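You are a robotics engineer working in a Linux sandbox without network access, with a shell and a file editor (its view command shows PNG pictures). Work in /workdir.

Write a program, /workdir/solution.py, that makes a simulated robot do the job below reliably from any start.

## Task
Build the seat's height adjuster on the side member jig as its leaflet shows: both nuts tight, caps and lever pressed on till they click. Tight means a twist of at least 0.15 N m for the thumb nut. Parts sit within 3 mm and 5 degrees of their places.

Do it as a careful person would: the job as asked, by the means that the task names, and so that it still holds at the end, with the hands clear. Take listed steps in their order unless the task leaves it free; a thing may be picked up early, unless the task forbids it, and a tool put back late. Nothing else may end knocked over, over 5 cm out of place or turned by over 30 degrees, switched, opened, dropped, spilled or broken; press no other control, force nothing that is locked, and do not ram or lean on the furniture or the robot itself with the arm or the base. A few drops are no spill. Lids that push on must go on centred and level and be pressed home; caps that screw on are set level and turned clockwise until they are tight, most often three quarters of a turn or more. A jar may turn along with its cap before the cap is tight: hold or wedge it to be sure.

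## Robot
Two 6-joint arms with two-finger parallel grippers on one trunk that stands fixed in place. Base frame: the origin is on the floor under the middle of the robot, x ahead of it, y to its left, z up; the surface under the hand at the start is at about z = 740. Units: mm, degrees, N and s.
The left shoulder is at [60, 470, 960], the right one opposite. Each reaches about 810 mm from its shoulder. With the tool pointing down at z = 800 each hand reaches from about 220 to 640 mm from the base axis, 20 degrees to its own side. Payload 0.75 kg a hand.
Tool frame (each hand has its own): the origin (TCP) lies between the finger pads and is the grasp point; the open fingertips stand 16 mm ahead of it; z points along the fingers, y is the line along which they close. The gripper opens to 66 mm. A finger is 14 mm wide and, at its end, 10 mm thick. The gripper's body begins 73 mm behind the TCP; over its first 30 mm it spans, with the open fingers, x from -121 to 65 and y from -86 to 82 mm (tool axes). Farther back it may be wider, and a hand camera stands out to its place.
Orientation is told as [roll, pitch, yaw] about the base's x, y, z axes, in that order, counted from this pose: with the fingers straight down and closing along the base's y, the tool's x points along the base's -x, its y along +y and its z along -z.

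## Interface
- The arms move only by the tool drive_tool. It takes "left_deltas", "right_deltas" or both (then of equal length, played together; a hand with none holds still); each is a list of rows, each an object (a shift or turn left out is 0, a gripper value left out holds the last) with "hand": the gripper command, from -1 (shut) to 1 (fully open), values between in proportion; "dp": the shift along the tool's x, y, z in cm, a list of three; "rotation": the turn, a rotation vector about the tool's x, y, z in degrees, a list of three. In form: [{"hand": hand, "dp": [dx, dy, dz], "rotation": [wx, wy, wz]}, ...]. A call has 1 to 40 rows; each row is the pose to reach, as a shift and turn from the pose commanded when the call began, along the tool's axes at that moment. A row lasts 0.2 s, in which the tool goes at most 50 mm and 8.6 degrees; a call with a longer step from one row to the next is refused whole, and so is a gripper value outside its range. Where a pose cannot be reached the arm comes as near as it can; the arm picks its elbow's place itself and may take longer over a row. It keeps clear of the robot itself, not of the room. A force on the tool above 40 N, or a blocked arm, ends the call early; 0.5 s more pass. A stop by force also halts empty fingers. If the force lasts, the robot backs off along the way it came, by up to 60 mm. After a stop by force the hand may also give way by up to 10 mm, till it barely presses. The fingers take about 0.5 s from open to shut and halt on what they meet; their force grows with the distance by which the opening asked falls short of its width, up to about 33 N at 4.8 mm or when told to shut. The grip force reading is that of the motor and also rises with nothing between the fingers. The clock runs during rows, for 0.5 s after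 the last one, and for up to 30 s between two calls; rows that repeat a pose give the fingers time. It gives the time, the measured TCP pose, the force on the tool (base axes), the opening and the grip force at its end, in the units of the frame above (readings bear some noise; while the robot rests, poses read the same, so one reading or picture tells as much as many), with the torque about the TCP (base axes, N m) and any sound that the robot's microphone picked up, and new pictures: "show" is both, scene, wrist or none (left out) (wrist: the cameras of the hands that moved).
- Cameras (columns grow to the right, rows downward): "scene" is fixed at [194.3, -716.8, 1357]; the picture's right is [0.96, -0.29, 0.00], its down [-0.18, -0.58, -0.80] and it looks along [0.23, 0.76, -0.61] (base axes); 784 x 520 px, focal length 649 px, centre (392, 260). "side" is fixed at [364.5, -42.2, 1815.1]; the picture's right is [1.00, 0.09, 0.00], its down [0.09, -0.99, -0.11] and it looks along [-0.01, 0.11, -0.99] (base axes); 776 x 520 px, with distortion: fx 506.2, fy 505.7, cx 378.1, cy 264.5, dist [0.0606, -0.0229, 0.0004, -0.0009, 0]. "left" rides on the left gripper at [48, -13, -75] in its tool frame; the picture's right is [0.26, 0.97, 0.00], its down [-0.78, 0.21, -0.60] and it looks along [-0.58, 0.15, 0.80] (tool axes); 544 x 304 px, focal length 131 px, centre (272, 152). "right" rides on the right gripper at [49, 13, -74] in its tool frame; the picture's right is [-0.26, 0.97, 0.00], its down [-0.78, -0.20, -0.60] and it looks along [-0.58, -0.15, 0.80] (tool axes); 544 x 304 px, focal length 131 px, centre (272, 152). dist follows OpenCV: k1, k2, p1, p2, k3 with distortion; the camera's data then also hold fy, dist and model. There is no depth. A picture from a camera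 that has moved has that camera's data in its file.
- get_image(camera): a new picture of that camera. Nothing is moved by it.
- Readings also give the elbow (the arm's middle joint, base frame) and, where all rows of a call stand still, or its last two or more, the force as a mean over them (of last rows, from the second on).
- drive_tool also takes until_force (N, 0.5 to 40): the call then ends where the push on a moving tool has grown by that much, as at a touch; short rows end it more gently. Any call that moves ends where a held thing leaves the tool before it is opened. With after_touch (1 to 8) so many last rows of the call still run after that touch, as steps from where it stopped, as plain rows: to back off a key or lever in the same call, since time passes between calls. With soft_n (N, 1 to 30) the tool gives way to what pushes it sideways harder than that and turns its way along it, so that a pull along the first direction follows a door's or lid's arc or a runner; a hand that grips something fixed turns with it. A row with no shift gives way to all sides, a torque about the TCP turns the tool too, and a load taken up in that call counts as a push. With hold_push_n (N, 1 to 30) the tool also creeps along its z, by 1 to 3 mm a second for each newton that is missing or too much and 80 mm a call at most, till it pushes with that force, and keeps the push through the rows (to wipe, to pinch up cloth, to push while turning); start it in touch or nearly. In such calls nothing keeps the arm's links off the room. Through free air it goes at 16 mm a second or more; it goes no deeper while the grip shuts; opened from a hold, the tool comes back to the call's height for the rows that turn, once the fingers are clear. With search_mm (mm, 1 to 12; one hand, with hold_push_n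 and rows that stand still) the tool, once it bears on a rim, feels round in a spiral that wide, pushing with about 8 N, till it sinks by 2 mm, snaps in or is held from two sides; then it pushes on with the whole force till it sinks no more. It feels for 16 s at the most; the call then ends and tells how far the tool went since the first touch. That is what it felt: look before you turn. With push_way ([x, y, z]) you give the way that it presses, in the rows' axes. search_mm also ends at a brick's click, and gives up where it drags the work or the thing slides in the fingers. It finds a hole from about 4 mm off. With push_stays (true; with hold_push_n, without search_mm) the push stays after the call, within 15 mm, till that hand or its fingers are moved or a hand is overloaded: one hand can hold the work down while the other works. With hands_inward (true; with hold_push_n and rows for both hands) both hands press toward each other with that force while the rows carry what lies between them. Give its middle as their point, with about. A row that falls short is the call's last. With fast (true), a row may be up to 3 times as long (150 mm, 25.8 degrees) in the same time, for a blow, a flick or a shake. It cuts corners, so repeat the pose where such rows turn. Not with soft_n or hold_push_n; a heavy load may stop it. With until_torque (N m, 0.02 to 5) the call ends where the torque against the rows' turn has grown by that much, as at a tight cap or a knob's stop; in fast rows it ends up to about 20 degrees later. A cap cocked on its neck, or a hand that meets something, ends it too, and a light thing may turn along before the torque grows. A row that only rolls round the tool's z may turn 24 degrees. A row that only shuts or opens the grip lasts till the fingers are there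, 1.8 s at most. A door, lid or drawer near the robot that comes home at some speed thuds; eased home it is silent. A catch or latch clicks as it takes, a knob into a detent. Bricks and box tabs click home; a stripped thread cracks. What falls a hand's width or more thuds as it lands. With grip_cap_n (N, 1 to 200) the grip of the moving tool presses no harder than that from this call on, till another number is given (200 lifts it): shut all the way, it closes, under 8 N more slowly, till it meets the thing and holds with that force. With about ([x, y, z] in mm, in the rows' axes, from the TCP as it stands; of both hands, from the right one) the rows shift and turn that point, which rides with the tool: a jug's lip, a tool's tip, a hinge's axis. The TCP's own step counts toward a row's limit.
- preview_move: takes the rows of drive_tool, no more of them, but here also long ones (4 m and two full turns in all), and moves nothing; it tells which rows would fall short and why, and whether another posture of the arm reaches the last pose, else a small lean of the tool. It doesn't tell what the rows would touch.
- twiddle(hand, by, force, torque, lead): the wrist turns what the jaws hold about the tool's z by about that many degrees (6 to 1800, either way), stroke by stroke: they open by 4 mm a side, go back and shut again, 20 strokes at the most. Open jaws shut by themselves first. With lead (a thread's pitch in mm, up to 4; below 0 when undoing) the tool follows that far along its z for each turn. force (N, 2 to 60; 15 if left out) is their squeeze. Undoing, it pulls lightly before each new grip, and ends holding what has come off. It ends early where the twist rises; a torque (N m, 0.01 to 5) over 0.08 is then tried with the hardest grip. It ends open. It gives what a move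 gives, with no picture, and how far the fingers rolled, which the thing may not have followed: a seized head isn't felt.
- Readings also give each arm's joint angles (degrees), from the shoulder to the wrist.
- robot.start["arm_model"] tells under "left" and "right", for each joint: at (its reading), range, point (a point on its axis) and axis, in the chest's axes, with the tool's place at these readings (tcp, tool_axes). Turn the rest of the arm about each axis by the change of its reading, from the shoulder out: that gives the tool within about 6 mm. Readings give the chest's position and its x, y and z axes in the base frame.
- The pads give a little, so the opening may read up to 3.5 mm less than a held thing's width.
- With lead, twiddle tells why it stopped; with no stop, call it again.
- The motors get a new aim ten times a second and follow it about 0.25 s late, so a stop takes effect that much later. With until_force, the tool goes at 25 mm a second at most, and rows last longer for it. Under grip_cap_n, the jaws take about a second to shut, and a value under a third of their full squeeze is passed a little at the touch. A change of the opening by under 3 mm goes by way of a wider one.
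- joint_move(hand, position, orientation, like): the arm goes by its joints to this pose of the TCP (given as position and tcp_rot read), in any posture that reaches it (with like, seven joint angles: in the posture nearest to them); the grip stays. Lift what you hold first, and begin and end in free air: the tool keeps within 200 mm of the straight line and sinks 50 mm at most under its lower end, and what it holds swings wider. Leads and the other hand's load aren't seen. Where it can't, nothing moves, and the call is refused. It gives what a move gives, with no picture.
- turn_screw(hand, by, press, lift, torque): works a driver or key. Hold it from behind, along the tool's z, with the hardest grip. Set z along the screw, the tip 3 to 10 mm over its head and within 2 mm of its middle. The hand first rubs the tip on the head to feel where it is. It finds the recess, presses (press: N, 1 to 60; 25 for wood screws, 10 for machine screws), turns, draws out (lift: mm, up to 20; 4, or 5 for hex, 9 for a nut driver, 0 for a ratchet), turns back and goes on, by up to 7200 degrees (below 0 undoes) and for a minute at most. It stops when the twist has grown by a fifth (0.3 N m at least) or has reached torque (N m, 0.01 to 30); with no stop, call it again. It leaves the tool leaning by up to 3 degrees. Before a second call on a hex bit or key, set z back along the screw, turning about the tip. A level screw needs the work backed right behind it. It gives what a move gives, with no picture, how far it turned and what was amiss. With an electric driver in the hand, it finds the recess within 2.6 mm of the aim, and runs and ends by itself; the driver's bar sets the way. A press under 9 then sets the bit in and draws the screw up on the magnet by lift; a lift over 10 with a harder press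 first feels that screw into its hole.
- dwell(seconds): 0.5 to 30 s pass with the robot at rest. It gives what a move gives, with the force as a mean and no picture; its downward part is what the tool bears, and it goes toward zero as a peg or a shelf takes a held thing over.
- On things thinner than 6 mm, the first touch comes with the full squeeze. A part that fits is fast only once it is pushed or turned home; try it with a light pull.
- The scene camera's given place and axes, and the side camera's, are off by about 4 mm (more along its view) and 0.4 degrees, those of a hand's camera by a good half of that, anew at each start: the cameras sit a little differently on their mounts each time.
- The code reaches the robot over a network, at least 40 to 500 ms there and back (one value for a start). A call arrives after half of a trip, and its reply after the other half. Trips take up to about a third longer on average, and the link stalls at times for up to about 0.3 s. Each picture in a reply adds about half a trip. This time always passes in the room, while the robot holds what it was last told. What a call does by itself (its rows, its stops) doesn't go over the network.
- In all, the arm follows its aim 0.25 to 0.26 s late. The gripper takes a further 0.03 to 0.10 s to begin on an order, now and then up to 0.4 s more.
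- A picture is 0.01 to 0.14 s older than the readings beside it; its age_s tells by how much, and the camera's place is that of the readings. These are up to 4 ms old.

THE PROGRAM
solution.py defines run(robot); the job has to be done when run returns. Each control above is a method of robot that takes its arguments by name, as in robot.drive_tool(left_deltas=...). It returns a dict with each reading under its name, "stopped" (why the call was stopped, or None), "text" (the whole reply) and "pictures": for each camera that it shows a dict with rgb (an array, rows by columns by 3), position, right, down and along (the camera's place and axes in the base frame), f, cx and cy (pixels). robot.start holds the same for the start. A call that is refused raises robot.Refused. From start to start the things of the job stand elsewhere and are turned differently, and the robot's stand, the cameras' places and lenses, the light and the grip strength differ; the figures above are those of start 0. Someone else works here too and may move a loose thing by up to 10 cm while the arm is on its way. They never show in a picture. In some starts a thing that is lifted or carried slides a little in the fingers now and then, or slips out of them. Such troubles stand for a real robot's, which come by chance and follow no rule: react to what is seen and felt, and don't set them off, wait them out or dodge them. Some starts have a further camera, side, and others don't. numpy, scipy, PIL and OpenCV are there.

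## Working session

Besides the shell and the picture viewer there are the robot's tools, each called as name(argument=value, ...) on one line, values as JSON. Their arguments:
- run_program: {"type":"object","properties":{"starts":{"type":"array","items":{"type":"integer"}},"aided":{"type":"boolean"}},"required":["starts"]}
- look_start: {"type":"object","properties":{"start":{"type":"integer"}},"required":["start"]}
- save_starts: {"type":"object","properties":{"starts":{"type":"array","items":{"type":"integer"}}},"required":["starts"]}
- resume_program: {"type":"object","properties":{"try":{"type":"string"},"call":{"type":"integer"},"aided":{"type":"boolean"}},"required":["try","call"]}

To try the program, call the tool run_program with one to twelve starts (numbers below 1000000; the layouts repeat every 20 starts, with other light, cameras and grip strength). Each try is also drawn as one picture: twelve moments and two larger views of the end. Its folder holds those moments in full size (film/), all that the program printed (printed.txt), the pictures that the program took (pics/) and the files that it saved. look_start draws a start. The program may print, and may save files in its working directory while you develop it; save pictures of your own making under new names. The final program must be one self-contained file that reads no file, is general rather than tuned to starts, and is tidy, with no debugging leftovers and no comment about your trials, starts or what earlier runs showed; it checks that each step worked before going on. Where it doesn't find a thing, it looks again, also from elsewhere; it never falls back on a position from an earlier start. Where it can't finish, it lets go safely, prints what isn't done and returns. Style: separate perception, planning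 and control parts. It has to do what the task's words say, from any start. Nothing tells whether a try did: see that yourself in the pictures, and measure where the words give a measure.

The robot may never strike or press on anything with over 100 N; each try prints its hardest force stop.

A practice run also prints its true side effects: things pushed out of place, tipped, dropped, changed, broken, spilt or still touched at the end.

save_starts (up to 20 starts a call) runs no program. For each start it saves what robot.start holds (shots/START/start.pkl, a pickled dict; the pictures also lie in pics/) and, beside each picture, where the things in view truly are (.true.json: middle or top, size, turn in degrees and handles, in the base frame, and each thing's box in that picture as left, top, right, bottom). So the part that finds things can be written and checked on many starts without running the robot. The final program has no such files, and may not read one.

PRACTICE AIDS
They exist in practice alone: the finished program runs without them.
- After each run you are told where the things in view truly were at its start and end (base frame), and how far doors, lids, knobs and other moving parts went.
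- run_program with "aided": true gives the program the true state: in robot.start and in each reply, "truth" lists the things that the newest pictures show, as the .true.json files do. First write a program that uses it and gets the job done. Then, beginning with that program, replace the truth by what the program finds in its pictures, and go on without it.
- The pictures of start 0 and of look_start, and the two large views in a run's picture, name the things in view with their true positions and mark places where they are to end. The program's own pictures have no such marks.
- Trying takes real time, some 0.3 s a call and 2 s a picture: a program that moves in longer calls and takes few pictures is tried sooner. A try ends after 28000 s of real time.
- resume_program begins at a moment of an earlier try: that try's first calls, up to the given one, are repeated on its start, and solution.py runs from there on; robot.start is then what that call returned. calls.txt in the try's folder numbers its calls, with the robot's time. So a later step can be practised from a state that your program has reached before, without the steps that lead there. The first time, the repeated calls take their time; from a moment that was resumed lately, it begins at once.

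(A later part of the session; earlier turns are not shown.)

run_program(starts=[4,16])

```text
start 4: the program ran to its end; ended at 479 s after 232 calls; force stops 0; side effects: none; picture: runs/021_start4/film.png
truly, at the start (base frame, mm): pivot bush middle [346.0, 144.0, 745.0], turned -152.0 degrees; pivot bush middle [315.0, -20.0, 745.0], turned -9.0 degrees; front link middle [571.0, 21.0, 755.0], turned -85.0 degrees; toothed link middle [586.0, -158.0, 755.0], turned -85.0 degrees; ratchet unit middle [591.0, -346.0, 760.0], turned 80.0 degrees; retaining cap middle [525.0, 152.0, 747.0], turned 94.0 degrees; retaining cap middle [366.0, 39.0, 747.0], turned -149.0 degrees; retaining cap middle [397.0, 131.0, 747.0], turned 19.0 degrees; retaining cap middle [325.0, 96.0, 747.0], turned 160.0 degrees; thumb nut middle [309.0, -106.0, 748.0], turned 40.0 degrees; thumb nut middle [362.0, -371.0, 748.0], turned -110.0 degrees; height lever middle [473.0, -496.0, 748.0], turned 14.0 degrees; hub cap middle [423.0, -392.0, 747.0], turned 177.0 degrees; link pad middle [580.0, -76.0, 746.0], turned -85.0 degrees
truly, at the end (base frame, mm): pivot bush middle [346.0, 144.0, 745.0], turned -152.0 degrees; pivot bush middle [315.0, -20.0, 745.0], turned -9.0 degrees; front link middle [571.0, 21.0, 755.0], turned -85.0 degrees; toothed link middle [586.0, -158.0, 755.0], turned -85.0 degrees; ratchet unit middle [450.0, -208.0, 786.0], turned -90.0 degrees; retaining cap middle [525.0, 152.0, 747.0], turned 94.0 degrees; retaining cap middle [366.0, 39.0, 747.0], turned -149.0 degrees; retaining cap middle [397.0, 131.0, 747.0], turned 19.0 degrees; retaining cap middle [325.0, 96.0, 747.0], turned 160.0 degrees; thumb nut middle [486.0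, -196.0, 806.0], turned -45.0 degrees; thumb nut middle [414.0, -196.0, 807.0], turned 140.0 degrees; height lever middle [450.0, -153.0, 804.0], turned -90.0 degrees; hub cap middle [450.0, -208.0, 816.0], turned -168.0 degrees; link pad middle [580.0, -76.0, 746.0], turned -85.0 degrees; orange work shirt middle [567.0, 630.0, 742.0]; height adjuster leaflet middle [800.0, -104.0, 873.0], turned -82.0 degrees

start 16: the program ran to its end; ended at 464 s after 193 calls; force stops 1, the hardest at 49 N; side effects: none; picture: runs/021_start16/film.png
truly, at the start (base frame, mm): pivot bush middle [315.0, 124.0, 745.0], turned 29.0 degrees; pivot bush middle [308.0, 202.0, 745.0], turned 135.0 degrees; front link middle [574.0, 269.0, 755.0], turned -83.0 degrees; toothed link middle [595.0, 91.0, 755.0], turned -83.0 degrees; ratchet unit middle [580.0, -197.0, 760.0], turned 114.0 degrees; retaining cap middle [435.0, 223.0, 747.0], turned 93.0 degrees; retaining cap middle [413.0, 326.0, 747.0], turned 114.0 degrees; retaining cap middle [326.0, 291.0, 747.0], turned -45.0 degrees; retaining cap middle [364.0, 240.0, 747.0], turned 119.0 degrees; thumb nut middle [293.0, -55.0, 748.0], turned -10.0 degrees; thumb nut middle [308.0, -217.0, 748.0], turned 110.0 degrees; height lever middle [439.0, -327.0, 748.0], turned -89.0 degrees; hub cap middle [344.0, -333.0, 747.0], turned 29.0 degrees; link pad middle [586.0, 173.0, 746.0], turned -83.0 degrees
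truly, at the end (base frame, mm): pivot bush middle [315.0, 124.0, 745.0], turned 29.0 degrees; pivot bush middle [308.0, 202.0, 745.0], turned 135.0 degrees; front link middle [574.0, 269.0, 755.0], turned -83.0 degrees; toothed link middle [595.0, 91.0, 755.0], turned -83.0 degrees; ratchet unit middle [450.0, -8.0, 786.0], turned -89.0 degrees; retaining cap middle [326.0, 291.0, 747.0], turned -45.0 degrees; retaining cap middle [364.0, 240.0, 747.0], turned 119.0 degrees; thumb nut middle [713.0, 239.0, 750.0], turned 80.0 degrees; thumb nut middle [414.0, 4.0, 811.0], turned 2.0 degrees; height lever middle [449.0, 47.0, 804.0], turned -89.0 degrees; hub cap middle [450.0, -8.0, 816.0], turned -107.0 degrees; link pad middle [586.0, 173.0, 746.0], turned -83.0 degrees; height adjuster leaflet middle [818.0, 86.0, 873.0], turned -90.0 degrees
```

```bash
cd /workdir && cat > nt.sh <<'EOF'
grep -v "  track\|  jig\|CHECKPOINT\|  approach" runs/$1/notes.txt | sed 's/; the commanded pose is now the measured one//g; s/stopped in row [0-9]* ([a-z]* hand)://g; s/  */ /g' | cut -c1-${2:-190}
EOF
sh nt.sh 021_start4 | grep -v " shut "
```

```text
40 ratchet unit right cost 2.16 tilt 0.0 False
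51 miss [-1.55 0.83 45.85] [-0.26 -0.3 -0.52] held [ 1. -0.01 32.38]
53 entry [ 0.11 -0.81 40.47]
54 in [-0.52 -0.75 32.6 ] [3. 1.8 0.9]
55 down [ 0.11 -0.51 0.84] [-1.1 0.1 6.7] []
56 seated [ 0.08 -0.48 0.85]
59 nut on the far stud right cost 0.62 tilt 0.0 False
68 miss [-0.7 0.36 19.59] [ 0.09 0.26 -0.23] held [ 1.94 0.1 22.31]
71 entry [ 0.66 0.51 15.5 ]
72 in [-0.03 -0.21 8.13] [ 4.2 2.1 13.5]
72 down [-0.03 -0.21 8.13] [ 4.2 2.1 13.5] []
73 back None [-0.16 0.06 7.42] roll -39.25 F [2.1 1.3 8.1] tw -0.22 gap 20.0 166.2 []
75 fore None [ 0.22 -0.26 6.93] roll 40.27 F [ 0.2 0.8 11.6] tw 0.08 gap 20.0 170.7 []
77 back None [1.24 0.6 3.67] roll -38.97 F [-2.7 -1.9 2.2] tw -0.03 gap 29.0 175.5 []
79 fore None [ 1.71 -0.42 3.37] roll 40.08 F [7.1 3.6 9.6] tw 0.02 gap 20.3 180.2 []
81 back None [2.07 1.48 2.2 ] roll -38.6 F [4.2 3.6 2.6] tw -0.07 gap 29.4 184.9 []
83 fore None [ 2.93 -1. 1.4 ] roll 39.74 F [8.4 4.9 8.8] tw 0.09 gap 20.5 189.6 []
85 back None [3.44 1.87 4.18] roll 0.52 F [-4.7 -3.1 2.2] tw -0.03 gap 29.5 193.0 []
87 return [5.35 2.73 3.79] roll -149.5 F [-8. -4.3 2.4] tw -0.01 gap 29.5 195.9 []
90 stroke [2.93 4.84 0.99] roll 149.48 F [-12.6 -7.6 0.1] tw -0.03 gap 19.8 202.5 []
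92 return [5.91 3.31 2.09] roll -149.48 F [-5.4 -3. 2. ] tw -0.06 gap 29.8 207.0 []
95 stroke [ 2.81 4.85 -0.5 ] roll 148.88 F [-5.3 -2.9 0.9] tw 0.01 gap 19.9 213.1 []
97 return [5.09 2.23 1.21] roll -148.76 F [-8.6 -5.7 0.5] tw -0.03 gap 30.0 217.8 []
100 stroke [ 2.26 4.84 -1.1 ] roll 148.58 F [-8. -5.1 -0.3] tw 0.03 gap 19.8 224.6 []
102 return [5.98 2.14 0.21] roll -149.38 F [-0.1 -0.4 1.7] tw 0.01 gap 29.8 229.0 []
105 stroke [ 1.88 3.85 -1.29] roll 148.98 F [-9.9 -5.2 0.1] tw 0.05 gap 20.0 234.7 []
107 return [5.79 3.12 0.51] roll -149.08 F [2.4 1.9 1.8] tw -0.04 gap 28.9 239.1 []
110 stroke [ 2.57 4.74 -2.19] roll 149.05 F [-9.2 -5.1 0.5] tw 0.01 gap 19.8 245.9 []
112 return [ 6.05 2.76 -0.39] roll -149.05 F [-1.5 0.4 0.8] tw 0.02 gap 29.8 250.3 []
115 stroke [ 2.62 4.82 -2.39] roll 149.24 F [-6.8 -3.8 -0.1] tw 0.08 gap 19.9 255.9 []
117 return [ 6.38 2.23 -0.69] roll -149.2 F [-0.3 0.4 -0.3] tw 0.0 gap 30.0 260.4 []
120 stroke [ 2.47 4.9 -2.39] roll 149.22 F [-4.1 -1.8 0.6] tw 0.05 gap 19.8 265.6 []
122 return [ 5.9 3.02 -1.59] roll -148.69 F [3.2 2.1 0.1] tw -0.04 gap 30.0 270.1 []
125 stroke [ 2.86 5.01 -2.88] roll 148.81 F [-13.1 -7.4 0.5] tw 0.01 gap 20.0 276.1 []
128 nut on the near stud right cost 0.5 tilt 0.0 False
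137 miss [-0.2 -0.17 19.75] [-0.11 -0.33 0.48] held [ 1.02 0.17 22.39]
139 entry [ 0.23 -0.72 13.42]
140 in [-0.05 -0.49 8.54] [ 2.3 1.6 14.5]
140 down [-0.05 -0.49 8.54] [ 2.3 1.6 14.5] []
141 back None [-0.1 0.88 7.23] roll -49.08 F [3. 2. 8.4] tw -0.27 gap 20.0 304.9 []
143 fore None [ 1.48 -0.4 7.06] roll 29.07 F [-2.3 -0.8 6.9] tw 0.11 gap 20.0 309.4 []
145 back None [0.62 1.26 5.08] roll -48.73 F [3.1 2.6 2.2] tw -0.08 gap 29.9 314.0 []
147 fore None [ 2.2 -0.48 4.5 ] roll 29.29 F [8. 5.4 8.5] tw 0.07 gap 20.3 318.7 []
149 back None [1.26 2.37 3.9 ] roll -48.73 F [0.8 0.3 2. ] tw -0.03 gap 29.3 323.4 []
151 fore None [ 3.24 -0.21 3.42] roll 28.66 F [4. 2.9 7.8] tw 0.02 gap 20.5 328.1 []
153 back None [2.93 3. 5.8 ] roll -10.27 F [-7.2 -5.6 -1. ] tw 0.02 gap 29.3 331.4 []
155 return [3.55 3.18 6.41] roll -148.83 F [-8.7 -6.3 1.3] tw -0.04 gap 29.6 334.2 []
158 stroke [0.99 1.74 4.83] roll 149.32 F [-9.2 -7.2 3.6] tw 0.05 gap 20.1 339.4 []
160 return [4.33 2.98 5.01] roll -149.4 F [-3.4 -2.7 0.7] tw 0.01 gap 29.0 343.9 []
163 stroke [1.65 3.75 3.23] roll 149.19 F [-13.5 -10.2 -0.5] tw 0.02 gap 20.2 349.5 []
165 return [4.42 3.63 3.93] roll -149.21 F [-1.3 -1.6 -0.3] tw -0.0 gap 30.0 353.9 []
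168 stroke [1.69 3.74 1.63] roll 149.28 F [-3.7 -3.4 0.1] tw 0.08 gap 20.0 360.0 []
170 return [3.88 3.34 2.93] roll -149.45 F [-2. -2.7 -0.8] tw 0.09 gap 30.1 364.4 []
173 stroke [1.49 3.65 1.03] roll 149.09 F [-7.2 -5.3 -1.4] tw 0.04 gap 20.0 371.1 []
175 return [3.69 3.74 2.53] roll -149.6 F [-2.8 -2.4 0.5] tw 0.04 gap 30.2 375.6 []
178 stroke [1.65 3.76 1.04] roll 148.99 F [-10.8 -7.8 -0.8] tw 0.05 gap 19.9 381.7 []
180 return [3.55 3.49 2.34] roll -149.08 F [-2.5 -2.2 -0.2] tw 0.03 gap 29.9 386.1 []
183 stroke [1.08 2.71 0.55] roll 149.05 F [-7.6 -5.8 0.3] tw 0.01 gap 20.1 391.7 []
185 return [2.92 2.61 2.05] roll -148.98 F [-5.5 -5. -0.5] tw 0.02 gap 29.2 396.1 []
188 stroke [1.56 3.67 0.04] roll 149.18 F [-4.1 -3. 0. ] tw 0.05 gap 20.2 402.2 []
190 return [3.74 3.34 1.64] roll -149.21 F [-0.1 -0.6 -0.1] tw -0.04 gap 30.1 406.6 []
193 stroke [1.66 3.67 0.24] roll 149.08 F [-7.6 -4.6 -2.7] tw 0.07 gap 20.1 412.7 []
196 lever right cost 0.68 tilt 0.0 False
205 miss [-0.14 -0.53 21.17] [0.11 0.38 0.06] held [-50.01 -0.31 19.64]
210 entry [ 0.36 -0.91 14.01]
211 in [ 0.19 -1.48 6.83] [2.1 1.2 3.7]
212 down [ 0.24 -1.44 0.36] [-0.8 -1. 10.8] ['heard: snap']
213 seated [ 0.26 -1.67 0.23]
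216 hub cap right cost 0.65 tilt 0.0 False
225 miss [-1.21 -1.45 12.08] [-1.08 0.83 -0.19] held [ 1.05 -0.24 22.88]
226 entry [ 0.26 -0.58 7.82]
227 in [1.68 0.2 2.43] [ 0.6 0.3 10.6]
228 down [ 1.57 -0.59 1.23] [ 0. -0.2 17.4] ['heard: snap']
229 seated [ 1.65 -0.62 1.31]
232 wall 341.49 t 478.7
```

```bash
cd /workdir && sh nt.sh 021_start16 | grep -v " shut "
```

```text
40 ratchet unit right cost 9.93 tilt 18.0 False
51 miss [-1.54 -1.95 43.39] [0.14 0.8 0.39] held [12.65 0.5 47.58]
56 entry [-0.19 -0.59 41.77]
57 in [-0.12 -0.83 34.46] [3.4 3.2 2.2]
58 down [ 0.37 -0.69 0.72] [-0.8 -1.9 7.6] []
59 seated [ 0.39 -0.62 0.98]
62 nut on the far stud left cost 8.52 tilt 12.0 False
72 miss [-1.54 0.1 19.03] [-0.06 1.19 0.01] held [ 2.73 -0.32 22.15]
78 entry [-0.88 0.57 14.04]
79 in [-0.12 -0.07 12.84] [ 2.8 -6.2 14.9]
80 SEARCH [ 1.65 -2.2 7.97] [ 11.2 -12.5 6. ] 222.3 ['the left tool went since the first touch: [1.9, -1.9, -4.8]', ' it sank and bears again, or is held from two sides']
80 down [ 1.65 -2.2 7.97] [ 11.2 -12.5 6. ] ['the left tool went since the first touch: [1.9, -1.9, -4.8]', ' it sank and bears again, or is held from two sides']
81 back None [ 3.92 -2.75 17.33] roll -44.99 F [-13.5 17.3 -0.9] tw -0.01 gap 20.2 224.8 []
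83 fore None [-1.58 -4.66 19.95] roll 41.78 F [-13.6 12.1 -0.1] tw -0.0 gap 20.2 230.0 []
85 back None [ 5.26 -3.82 23.08] roll -44.87 F [-13.6 15.8 0. ] tw 0.03 gap 29.4 235.5 []
87 fore None [-2.76 -6.64 24.4 ] roll 41.4 F [-12.2 10.4 0.6] tw 0.04 gap 0.2 240.7 []
89 back None [ 7.12 -4.09 26.58] roll -44.35 F [-12.8 15.6 -0.4] tw 0.02 gap 30.0 245.9 []
91 fore None [-2.91 -9.09 31.19] roll 40.8 F [-1.4 1.2 2.6] tw -0.01 gap 0.0 251.2 []
93 back None [-0.93 -3.8 2.2 ] roll -0.46 F [ 5.2 -5.5 -3.9] tw -0.02 gap 29.8 255.2 []
95 return [ 1.5 -8.69 5.62] roll -150.07 F [ 1.6 -2.3 -2.9] tw -0.05 gap 29.8 258.8 []
98 stroke [-13.58 -1.48 3.58] roll -35.59 F [ 9.5 -10.3 2.2] tw -0.04 gap 0.1 263.5 [' the held thing left the tool']
100 return [-11. -0.73 1.38] roll -148.59 F [-13.4 15.8 -0.7] tw -0.25 gap 31.1 266.9 []
103 stroke [3.98 6.89 2.78] roll -95.69 F [ 4.8 -5.7 1.5] tw -0.01 gap 0.1 272.2 [' the held thing left the tool']
107 nut on the near stud right cost 3.42 tilt 6.0 False
119 miss [-1.12 1.23 17.41] [ 0.52 -0.41 0.09] held [ 0.69 -0.11 21.73]
123 entry [-0.98 0.36 13.94]
124 in [-0.14 -0.38 8.08] [ 8.4 10.4 13.1]
124 down [-0.14 -0.38 8.08] [ 8.4 10.4 13.1] []
125 back None [-0.62 -0.84 7.13] roll -45.31 F [2.5 3.3 8.3] tw -0.13 gap 20.6 318.5 []
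127 fore None [-0.44 -0.84 5.37] roll 38.24 F [ -5.7 -11.1 3.9] tw 0.02 gap 20.5 323.4 []
129 back None [-0.64 -4.24 -1.43] roll -45.43 F [ -8.3 -11.4 0.8] tw 0.02 gap 29.9 328.7 []
131 fore None [-3.91 -1.31 -1.87] roll 38.18 F [ -9.5 -16.7 0.4] tw 0.03 gap 20.1 334.1 []
133 back None [-0.4 -6.04 -1.15] roll -45.05 F [-14.4 -18.6 3. ] tw -0.06 gap 28.9 339.3 []
135 fore None [-4.71 -1.52 -1.76] roll 37.82 F [ -7.6 -13.2 3. ] tw 0.0 gap 20.3 344.6 []
137 back None [-6.41 -4.5 -1.29] roll -3.64 F [-12.3 -15.6 5.7] tw -0.14 gap 28.8 348.7 []
139 return [-3.6 -2.31 -3.27] roll -149.83 F [-1. 2. 5.2] tw -0.14 gap 29.6 352.1 []
142 stroke [-18.53 4.45 -6.68] roll -116.08 F [5. 8. 0.5] tw -0.01 gap 0.0 356.1 [' the held thing left the tool']
144 return [-19.62 3.49 -7.2 ] roll -149.12 F [1.7 2.3 0.5] tw 0.01 gap 30.0 358.8 []
147 stroke [-21.5 5.58 -6.17] roll 149.59 F [-2. 0.2 0.1] tw -0.02 gap 0.0 369.2 []
149 return [ -7.1 -32.33 -9.68] roll -99.9 F [2.5 6.8 7.9] tw 0.26 gap 20.0 374.1 ['stops so far: 1, the hardest at 49 N', ' the force on the tool passed its limit at 49 N (the readings are 
153 lever right cost 5.27 tilt 24.0 False
162 miss [-2.46 1.23 17.02] [0.31 0.65 0.45] held [38.86 -0.48 6.21]
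163 entry [-0.77 -0.18 13.26]
164 in [-0.18 0.17 6.23] [3. 1.9 3. ]
165 down [0.17 0.41 1.79] [4. 4.1 6.4] ['stops so far: 1, the hardest at 49 N']
166 push 10 [0.47 0.51 1.16] [-3.5 -5.2 11.8] ['heard: snap', 'stops so far: 1, the hardest at 49 N']
167 seated [0.44 0.54 1.14]
171 hub cap right cost 3.96 tilt 8.0 False
182 miss [ 0.52 0.1 12.15] [ 0.65 -1.73 0.19] held [ 0.54 -0.11 25.11]
185 entry [ 0.49 -0.01 9.71]
186 in [1.59 1.59 5.58] [ 3.6 3.6 11.1]
187 SEARCH [ 0.12 -0.74 1.52] [2.1 3.3 4.6] 456.9 ['the right tool went since the first touch: [-1.8, -3.0, -4.4]', 'heard: snap', 'stops so far: 1, the hardest at 49 N', ' it sank and bears
188 down [ 0.27 -0.67 1.39] [ 2.3 3. 10.1] ['stops so far: 1, the hardest at 49 N']
189 seated [ 0.34 -0.94 1.9 ]
193 wall 330.9 t 463.1
```

```bash
cd /workdir && ls && wc -l src/*.py && cat src/s0_common.py src/s1_shapes.py
```

```text
ba.pkl
ba.py
ba2.pkl
base.py
build.py
cal8.pkl
core.py
dev.py
dv.py
fing.py
fing2.py
fitlib.py
fr1.py
jigfit.py
jigs.pkl
kin1.pkl
kin1.py
kin2.py
kin3.py
lay.py
mont.py
nt.sh
pfit.py
pics
pins.py
pins2.py
rect.py
runs
shots
solution.py
src
start0
t1.py
t10.out
t10.py
t11.py
t12.py
t13.py
t14.py
t15.py
t16.py
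t17.py
t18.py
t19.py
t2.py
t3.py
t4.py
t5.py
t6.py
t7.py
t8.py
t9.py
v
v7.pkl
x1.py
x2.py
x3.py
x4.py
x5.py
x6.py
x7.py
x8.py
  145 src/s0_common.py
  223 src/s1_shapes.py
  200 src/s2_vision.py
  232 src/s3_find.py
  226 src/s4_plan.py
  214 src/s5_control.py
   80 src/s6_survey.py
  187 src/s7_hand.py
   63 src/s8_job.py
 1570 total
"""Builds the seat height adjuster on the side member jig, as its leaflet shows.

Perception  finds the jig and the parts in the hand cameras' pictures, and calibrates the
            arms against the jig.
Planning    chooses the hand, the grasp and the way for each part.
Control     moves the soft arms and works the grippers.
The job     takes the leaflet's steps in their order and checks each one.

Lengths are in mm and angles in radians. A pose is a 4 x 4 matrix; a twist is a shift followed
by a rotation vector.
"""
from dataclasses import dataclass, field
from functools import cached_property

import cv2
import numpy as np
from scipy.spatial.transform import Rotation

DEG = np.pi / 180
SIDES = ("left", "right")
TABLE_Z = 740.0
TOOL_DOWN = np.diag([-1.0, 1.0, -1.0])


class Trouble(Exception):
    """A step did not work as planned."""


# ======================================================================================
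# Geometry
# ======================================================================================

def turn(vector):
    return cv2.Rodrigues(np.asarray(vector, float))[0]


def pose(position=(0, 0, 0), axes=np.eye(3)):
    matrix = np.eye(4)
    matrix[:3, :3], matrix[:3, 3] = axes, position
    return matrix


def level_pose(x, y, z, yaw=0.0):
    return pose((x, y, z), turn((0, 0, yaw)))


def inverse(matrix):
    return pose(-matrix[:3, :3].T @ matrix[:3, 3], matrix[:3, :3].T)


def carry(matrix, points):
    return np.asarray(points, float) @ matrix[:3, :3].T + matrix[:3, 3]


def raised(matrix, height):
    return pose((0, 0, height)) @ matrix


def twisted(matrix, twist):
    """The pose after a twist along its own axes."""
    return matrix @ pose(twist[:3], turn(twist[3:]))


def twist_between(first, second):
    step = inverse(first) @ second
    return np.r_[step[:3, 3], Rotation.from_matrix(step[:3, :3]).as_rotvec()]


def adjoint(matrix):
    """Maps twists from the frame of a pose to the frame that the pose is given in."""
    axes = matrix[:3, :3]
    return np.block([[axes, np.cross(matrix[:3, 3], axes.T).T], [np.zeros((3, 3)), axes]])


def yaw_of(matrix):
    return np.arctan2(matrix[1, 0], matrix[0, 0])


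def wrapped(angle):
    return (angle + np.pi) % (2 * np.pi) - np.pi


def unit(vectors):
    return vectors / (np.linalg.norm(vectors, axis=-1, keepdims=True) + 1e-12)


def spread(shift, angle):
    """Covariance of a twist from its standard deviations in mm and degrees."""
    return np.diag(np.r_[np.ones(3) * shift, np.ones(3) * np.asarray(angle) * DEG] ** 2)


def read_pose(reply, side):
    axes = Rotation.from_euler("xyz", reply[side + "_tcp_rot"], degrees=True).as_matrix()
    return pose(reply[side + "_position"], axes @ TOOL_DOWN)


class Kinematics:
    """An arm with a ball wrist. Joints: waist, shoulder, elbow, forearm, pitch, roll."""

    def __init__(self, start, side):
        model = start["arm_model"][side]
        points = np.array(model["point"]) + np.round(start["chest position"])
        self.shoulder = points[1]
        self.upper_arm = np.linalg.norm(points[3] - points[1])
        self.forearm = np.linalg.norm(points[5] - points[3])
        self.hand = np.linalg.norm(np.subtract(model["tcp"], model["point"][5]))

    def frames(self, joints):
        """The tool's pose, and the twist that each joint gives, in the base frame."""
        axes, point, twists = np.eye(3), self.shoulder, []
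        lengths = (0, self.upper_arm, self.forearm, 0, self.hand, 0)
        for angle, axis, length in zip(joints, (2, 1, 1, 2, 1, 2), lengths):
            twists.append((point, axes[:, axis]))
            axes = axes @ turn(np.eye(3)[axis] * angle)
            point = point + length * axes[:, 2]
        points, directions = np.swapaxes(twists, 0, 1)
        return pose(point, axes), np.vstack([np.cross(points, directions).T, directions.T])

    def tool(self, joints):
        return self.frames(joints)[0]

    def wrist(self, tools):
        """From the shoulder to the wrist."""
        return tools[..., :3, 3] - self.hand * tools[..., :3, 2] - self.shoulder

    def joints(self, tools):
        """The elbow-up posture for poses; beyond its reach the arm is stretched toward them."""
        wrist = self.wrist(tools)
        x, y, z = np.moveaxis(wrist, -1, 0)
        a, b, span = self.upper_arm, self.forearm, np.linalg.norm(wrist, axis=-1)
        waist, slope = np.arctan2(y, x), np.arctan2(np.hypot(x, y), z)
        upper = slope - np.arccos(np.minimum(1, (a * a + span * span - b * b) / (2 * a * span)))
        lower = slope + np.arccos(np.minimum(1, (b * b + span * span - a * a) / (2 * b * span)))
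        forward, left, up = np.moveaxis(tools[..., :3, :3], (-2, -1), (0, 1))
        outward = np.cos(waist) * forward + np.sin(waist) * left
        aside = np.cos(waist) * left - np.sin(waist) * forward
        across = np.cos(lower) * outward - np.sin(lower) * up
        along = np.sin(lower) * outward + np.cos(lower) * up
        return np.stack([waist, upper, lower - upper, np.arctan2(aside[2], across[2]),
                         np.arccos(np.clip(along[2], -1, 1)), np.arctan2(along[1], -along[0])], -1)

    def leverage(self, joints):
        """The wrist's distance ahead of the shoulder and of the elbow, in half metres."""
        outer = self.forearm * np.sin(joints[1] + joints[2])
        return np.array([outer + self.upper_arm * np.sin(joints[1]), outer]) / 500


# ======================================================================================
# Perception: shapes of the jig, the parts and the fingers
# ======================================================================================

def disc(x, y, radius, first=0, last=360):
    angles = np.linspace(first, last, 48, endpoint=last - first < 360) * DEG
    return np.c_[x + radius * np.cos(angles), y + radius * np.sin(angles)]


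def box(x0, x1, y0, y1):
    return np.array([(x0, y0), (x1, y0), (x1, y1), (x0, y1)], float)


def hull(*outlines):
    return cv2.convexHull(np.vstack(outlines).astype(np.float32))[:, 0].astype(float)


def along_outline(outline, spacing):
    """Evenly spaced points on a closed outline, and its direction at each."""
    sides = np.roll(outline, -1, axis=0) - outline
    ends = np.r_[0, np.cumsum(np.linalg.norm(sides, axis=1))]
    count = max(8, int(ends[-1] / spacing))
    places = (np.arange(count) + 0.5) * ends[-1] / count
    index = np.searchsorted(ends, places) - 1
    directions = unit(sides[index])
    return outline[index] + directions * (places - ends[index])[:, None], directions


class Shape:
    """Flat-topped layers on a common foot: a height map, and points on the edges to look for.

    A layer is (outline, top, edges); a later one replaces the earlier ones where it lies.
    edges names the ends of its wall that show in a picture: "rim", "foot" or both. The walls
    may begin at an overhang, above a narrower foot that does not show.
    """
    CELL = 0.25

    def __init__(self, layers, spacing=2.0, overhang=0.0):
        outlines = np.vstack([layer[0] for layer in layers])
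        self.corner = outlines.min(0) - 2
        size = np.ceil((outlines.max(0) + 2 - self.corner) / self.CELL).astype(int)
        self.heights = np.zeros(size[::-1], np.float32)
        for outline, top, _ in layers:
            cells = np.round((outline - self.corner) / self.CELL * 16).astype(np.int32)
            cv2.fillPoly(self.heights, [cells], float(top), shift=4)
        self.core = cv2.erode(self.heights, np.ones((5, 5)))
        self.top = float(self.heights.max())
        points, directions = [], []
        for outline, _, edges in layers:
            places, ways = along_outline(np.asarray(outline, float), spacing)
            beside = [self.height_at(places + step * ways[:, ::-1] * (1, -1))
                      for step in (-0.4, 0.4)]
            low, high = np.sort(beside, axis=0)
            wall = high > low + 0.1
            for name, level in (("rim", high), ("foot", np.maximum(low, overhang))):
                if name in edges:
                    points.append(np.c_[places, level][wall])
                    directions.append(np.c_[ways, 0 * level][wall])
        self.points, self.directions = np.vstack(points), np.vstack(directions)
        self.outlines = [np.asarray(outline, float) for outline, top, _ in layers if top > 0]
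        self.middle = (outlines.min(0) + outlines.max(0)) / 2
        self.radius = np.linalg.norm(outlines - self.middle, axis=1).max()

    def height_at(self, places, heights=None):
        cells = np.round((places[..., :2] - self.corner) / self.CELL).astype(int)
        rows, columns = self.heights.shape
        heights = self.heights if heights is None else heights
        return heights[cells[..., 1].clip(0, rows - 1), cells[..., 0].clip(0, columns - 1)]

    def hides(self, points, eye):
        """Which points lie behind the shape as seen from the eye, all in the shape's frame."""
        levels = np.arange(0.5, self.top, 1.0)
        share = (levels - points[:, 2:]) / np.maximum(eye[2] - points[:, 2:], 1)
        places = points[:, None] + share[..., None] * (eye - points)[:, None]
        return ((self.height_at(places, self.core) > levels) & (share > 0)).any(1)


# The jig's frame: origin on the table under its middle, x away from the rail, y to the front pivot.
BASE_TOP = 10.0
MEMBER_TOP = BASE_TOP + 16
PIN_TOP = MEMBER_TOP + 20
STUD_TOP = MEMBER_TOP + 40
REAR_PIN, FRONT_PIN = (30, -85), (30, 115)
REAR_RAIL_PIN, FRONT_RAIL_PIN = (-65, -115), (-65, 85)
STUDS = ((66, -6), (-6, -6))
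MEMBER_OUTLINE = np.array([
    (8.7, 145.9), (4.3, 60.5), (-23.7, 20.4), (-23.7, -41.3), (-2.2, -71.0), (-2.0, -129.7),
    (61.2, -129.6), (83.7, -60.4), (83.7, 30.8), (66.0, 70.4), (57.5, 146.1)])


def jig_shape():
    layers = [(box(-89.5, 89.5, -149.6, 149.6), BASE_TOP, "rim"),
              (box(-79.8, -50.3, -145.1, 139.9), MEMBER_TOP - 0.4, "rim"),
              (MEMBER_OUTLINE, MEMBER_TOP - 0.2, "rim"),
              (disc(35.8, 61.9, 10.9), BASE_TOP, "rim"),
              (disc(45.9, -112.1, 5.9), BASE_TOP, "rim")]
    layers += [(disc(x, y, 4.7), BASE_TOP + 0.55, "rim") for x in (-32, 82) for y in (-140, 140)]
    layers += [(box(-69, -61, y - 2.5, y + 2.5), MEMBER_TOP - 0.2, "rim")
               for y in range(-85, 48, 11)]
    for pin in (REAR_RAIL_PIN, FRONT_RAIL_PIN):
        layers += [(disc(*pin, 11.7), MEMBER_TOP + 2, "rim"), (disc(*pin, 8), MEMBER_TOP + 9, "")]
    for pin in (REAR_PIN, FRONT_PIN, REAR_RAIL_PIN, FRONT_RAIL_PIN):
        layers += [(disc(*pin, 5), PIN_TOP - 2, ""), (disc(*pin, 3.3), PIN_TOP, "rim")]
    for stud in STUDS:
        layers += [(disc(*stud, 4), STUD_TOP - 1, ""), (disc(*stud, 2.9), STUD_TOP, "rim")]
    return Shape(layers, spacing=3.5)


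JIG = jig_shape()
BOTH = "rim foot"
LINK_EYES = ((-49.8, 0, 0), (49.8, 0, 0))


def link_shape(*extras):
    """A bar with an eye at either end; the origin lies midway."""
    layers = [(box(-49.8, 49.8, -10.9, 10.9), 6, BOTH), *extras]
    for radius, top, edges in ((15.85, 6, BOTH), (8.6, 0, "rim")):
        layers += [(disc(x, 0, radius), top, edges) for x in (-49.8, 49.8)]
    return Shape(layers)


def ratchet_shape():
    layers = [(disc(0, 0, 26.5), 29, "rim")]
    layers += [(hull(disc(0, 0, 10.7), disc(x, 12, 10.7)), 29, "rim") for x in (-36, 36)]
    layers += [(disc(x, 12, 4.8), 0, "rim") for x in (-36, 36)]
    return Shape(layers + [(box(-4, 4, -6, 6), 40, ""), (box(-3.4, 3.4, -5.4, 5.4), 41, "rim")])


def lever_shape():
    handle = hull(*[disc(x, y, 9) for x in (74, 119) for y in (-4.7, 4.7)])
    return Shape([(box(0, 70, -9.5, 9.5), 10, BOTH), (handle, 9.5, BOTH),
                  (disc(0, 0, 18.8), 16, BOTH), (disc(0, 0, 13.3), 11, "rim"),
                  (box(-6.9, 6.9, -4.9, 4.9), 0, "rim")])


def round_shape(*steps, overhang=0.0):
    return Shape([(disc(0, 0, radius), top, edges) for radius, top, edges in steps], 1.5, overhang)


def link_grips(*places):
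    return tuple((x, height, yaw, 22) for x in places for height in (-1.5, 1) for yaw in (0, np.pi))


def yellow(plan):
    return (plan.blue < -0.1) & (plan.red > 0.03) & (plan.red < 0.6)


def grey(plan):
    return ~plan.table & (plan.blue > 0.05) & (plan.red < 0.35)


@dataclass(eq=False)
class Kind:
    """A kind of part. Its frame lies at its foot."""
    name: str
    count: int
    shape: Shape
    colour: object          # picks its cells from a Plan
    grips: tuple            # (x, height of the fingertips, yaw of the hand, width)
    period: float = 0.0     # the turn after which it looks the same; 0 if it is round
    bulk: float = 7.0       # the height at which its outline shows best
    stored: float = 0.0     # how far above the table it is laid out
    balance: float = 0.0    # where along x its weight acts
    holes: tuple = ((0, 0, 0),)
    tilt: float = 16.0      # a tilt of the hand, in degrees, that begins to be awkward


BUSH = Kind("pivot bush", 2,
            round_shape((12, 2.3, "rim"), (8, 9, BOTH), (7, 10, ""), (5.25, 0, "rim")),
            lambda plan: (abs(plan.blue) < 0.08) & (plan.red > 0.08) & (plan.red < 0.35),
            ((0, 3.6, 0, 16),), bulk=3)
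CAP = Kind("retaining cap", 4, round_shape((11.8, 12.5, BOTH), (10, 14, "rim")),
           lambda plan: (plan.red > 0.45) & (plan.blue > -0.35), ((0, 4.0, 0, 24),))
NUT = Kind("thumb nut", 2, round_shape((10.6, 16, BOTH), (4.1, 0, "rim"), overhang=4),
           lambda plan: yellow(plan) | (~plan.table & (plan.shade > 0.25) & (plan.blue < 0.05)),
           ((0, 5.0, 0, 21.5),), bulk=8, tilt=6)
HUB_CAP = Kind("hub cap", 1, round_shape((12.8, 12.3, BOTH), (11, 14, "rim")),
               lambda plan: grey(plan) & (plan.shade > -0.35), ((0, 6.5, 0, 26),))
FRONT_LINK = Kind("front link", 1, link_shape(), lambda plan: grey(plan) & (plan.shade < -0.5),
                  link_grips(-12, 0, 12),
                  period=np.pi, bulk=4, stored=12, holes=LINK_EYES)
TOOTHED_LINK = Kind(
    "toothed link", 1,
    link_shape((hull(disc(-49.8, 0, 15.6), disc(-49.8, 0, 49.5, -131, -84)), 6, BOTH),
               (np.vstack([(-49.8, 0), disc(-49.8, 0, 52, -131, -84)]), 6, "")),
    yellow, link_grips(-20, -10), period=2 * np.pi, bulk=4, stored=12, balance=-22,
    holes=LINK_EYES)
RATCHET = Kind("ratchet unit", 1, ratchet_shape(), grey,
               tuple((0, 31, k * np.pi / 2, (12, 8)[k % 2]) for k in range(4))
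               + tuple((0, 17, (yaw + half) * DEG, 53) for yaw in range(-30, 31, 15)
                       for half in (0, 180)),
               period=2 * np.pi, bulk=24, holes=((-36, 12, 0), (36, 12, 0)))
LEVER = Kind("height lever", 1, lever_shape(), lambda plan: grey(plan) & (plan.shade < -0.15),
             tuple((x, 2.5, yaw, 19) for x in (38, 50) for yaw in (0, np.pi))
             + tuple((0, 5, yaw * DEG, 37.6) for yaw in (-30, 30, 150, 210)),
             period=2 * np.pi, balance=50)
KINDS = (BUSH, CAP, NUT, HUB_CAP, FRONT_LINK, TOOTHED_LINK, RATCHET, LEVER)

FINGERTIP_Z = 17.5
CAMERA_PLACE = {"left": (47.65, -12.6, -74.25), "right": (47.65, 12.6, -74.25)}


class Fingers:
    """The fingers at one opening, in the tool's frame: their outline's edges, and their bulk."""

    def __init__(self, gap):
        face = gap / 2 + 0.16
        tip, heel = (7.78, face, FINGERTIP_Z), (-1.82, face, FINGERTIP_Z)
        back = (7.78, face + 2.33, FINGERTIP_Z)
        lines = ((tip, heel, 5, 0.8), (heel, (-18.09, face + 4.33, -30), 16, 0.8),
                 (back, (15.64, face + 17.81, -20), 12, 0.55))
        points = np.vstack([np.add(a, np.subtract(b, a) * np.linspace(1 / n, end, n)[:, None])
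                            for a, b, n, end in lines])
        ways = np.vstack([np.tile(unit(np.subtract(b, a)), (n, 1)) for a, b, n, _ in lines])
        self.points = np.vstack([points, points * (1, -1, 1)])
        self.directions = np.vstack([ways, ways * (1, -1, 1)])
        blade = np.array([tip, heel, back, (-29, face + 7, -60), (20, face + 4, -40),
                          (20, face + 27, -42), (-29, face + 28, -60)])
        drum = np.array([(x, face + y, z) for y in (4, 42) for x, z in
                         ((28, -47), (23, -38), (5, -37), (-45, -70), (28, -66))])
        self.hulls = [hull * (1, sign, 1) for hull in (blade, drum) for sign in (1, -1)]
```

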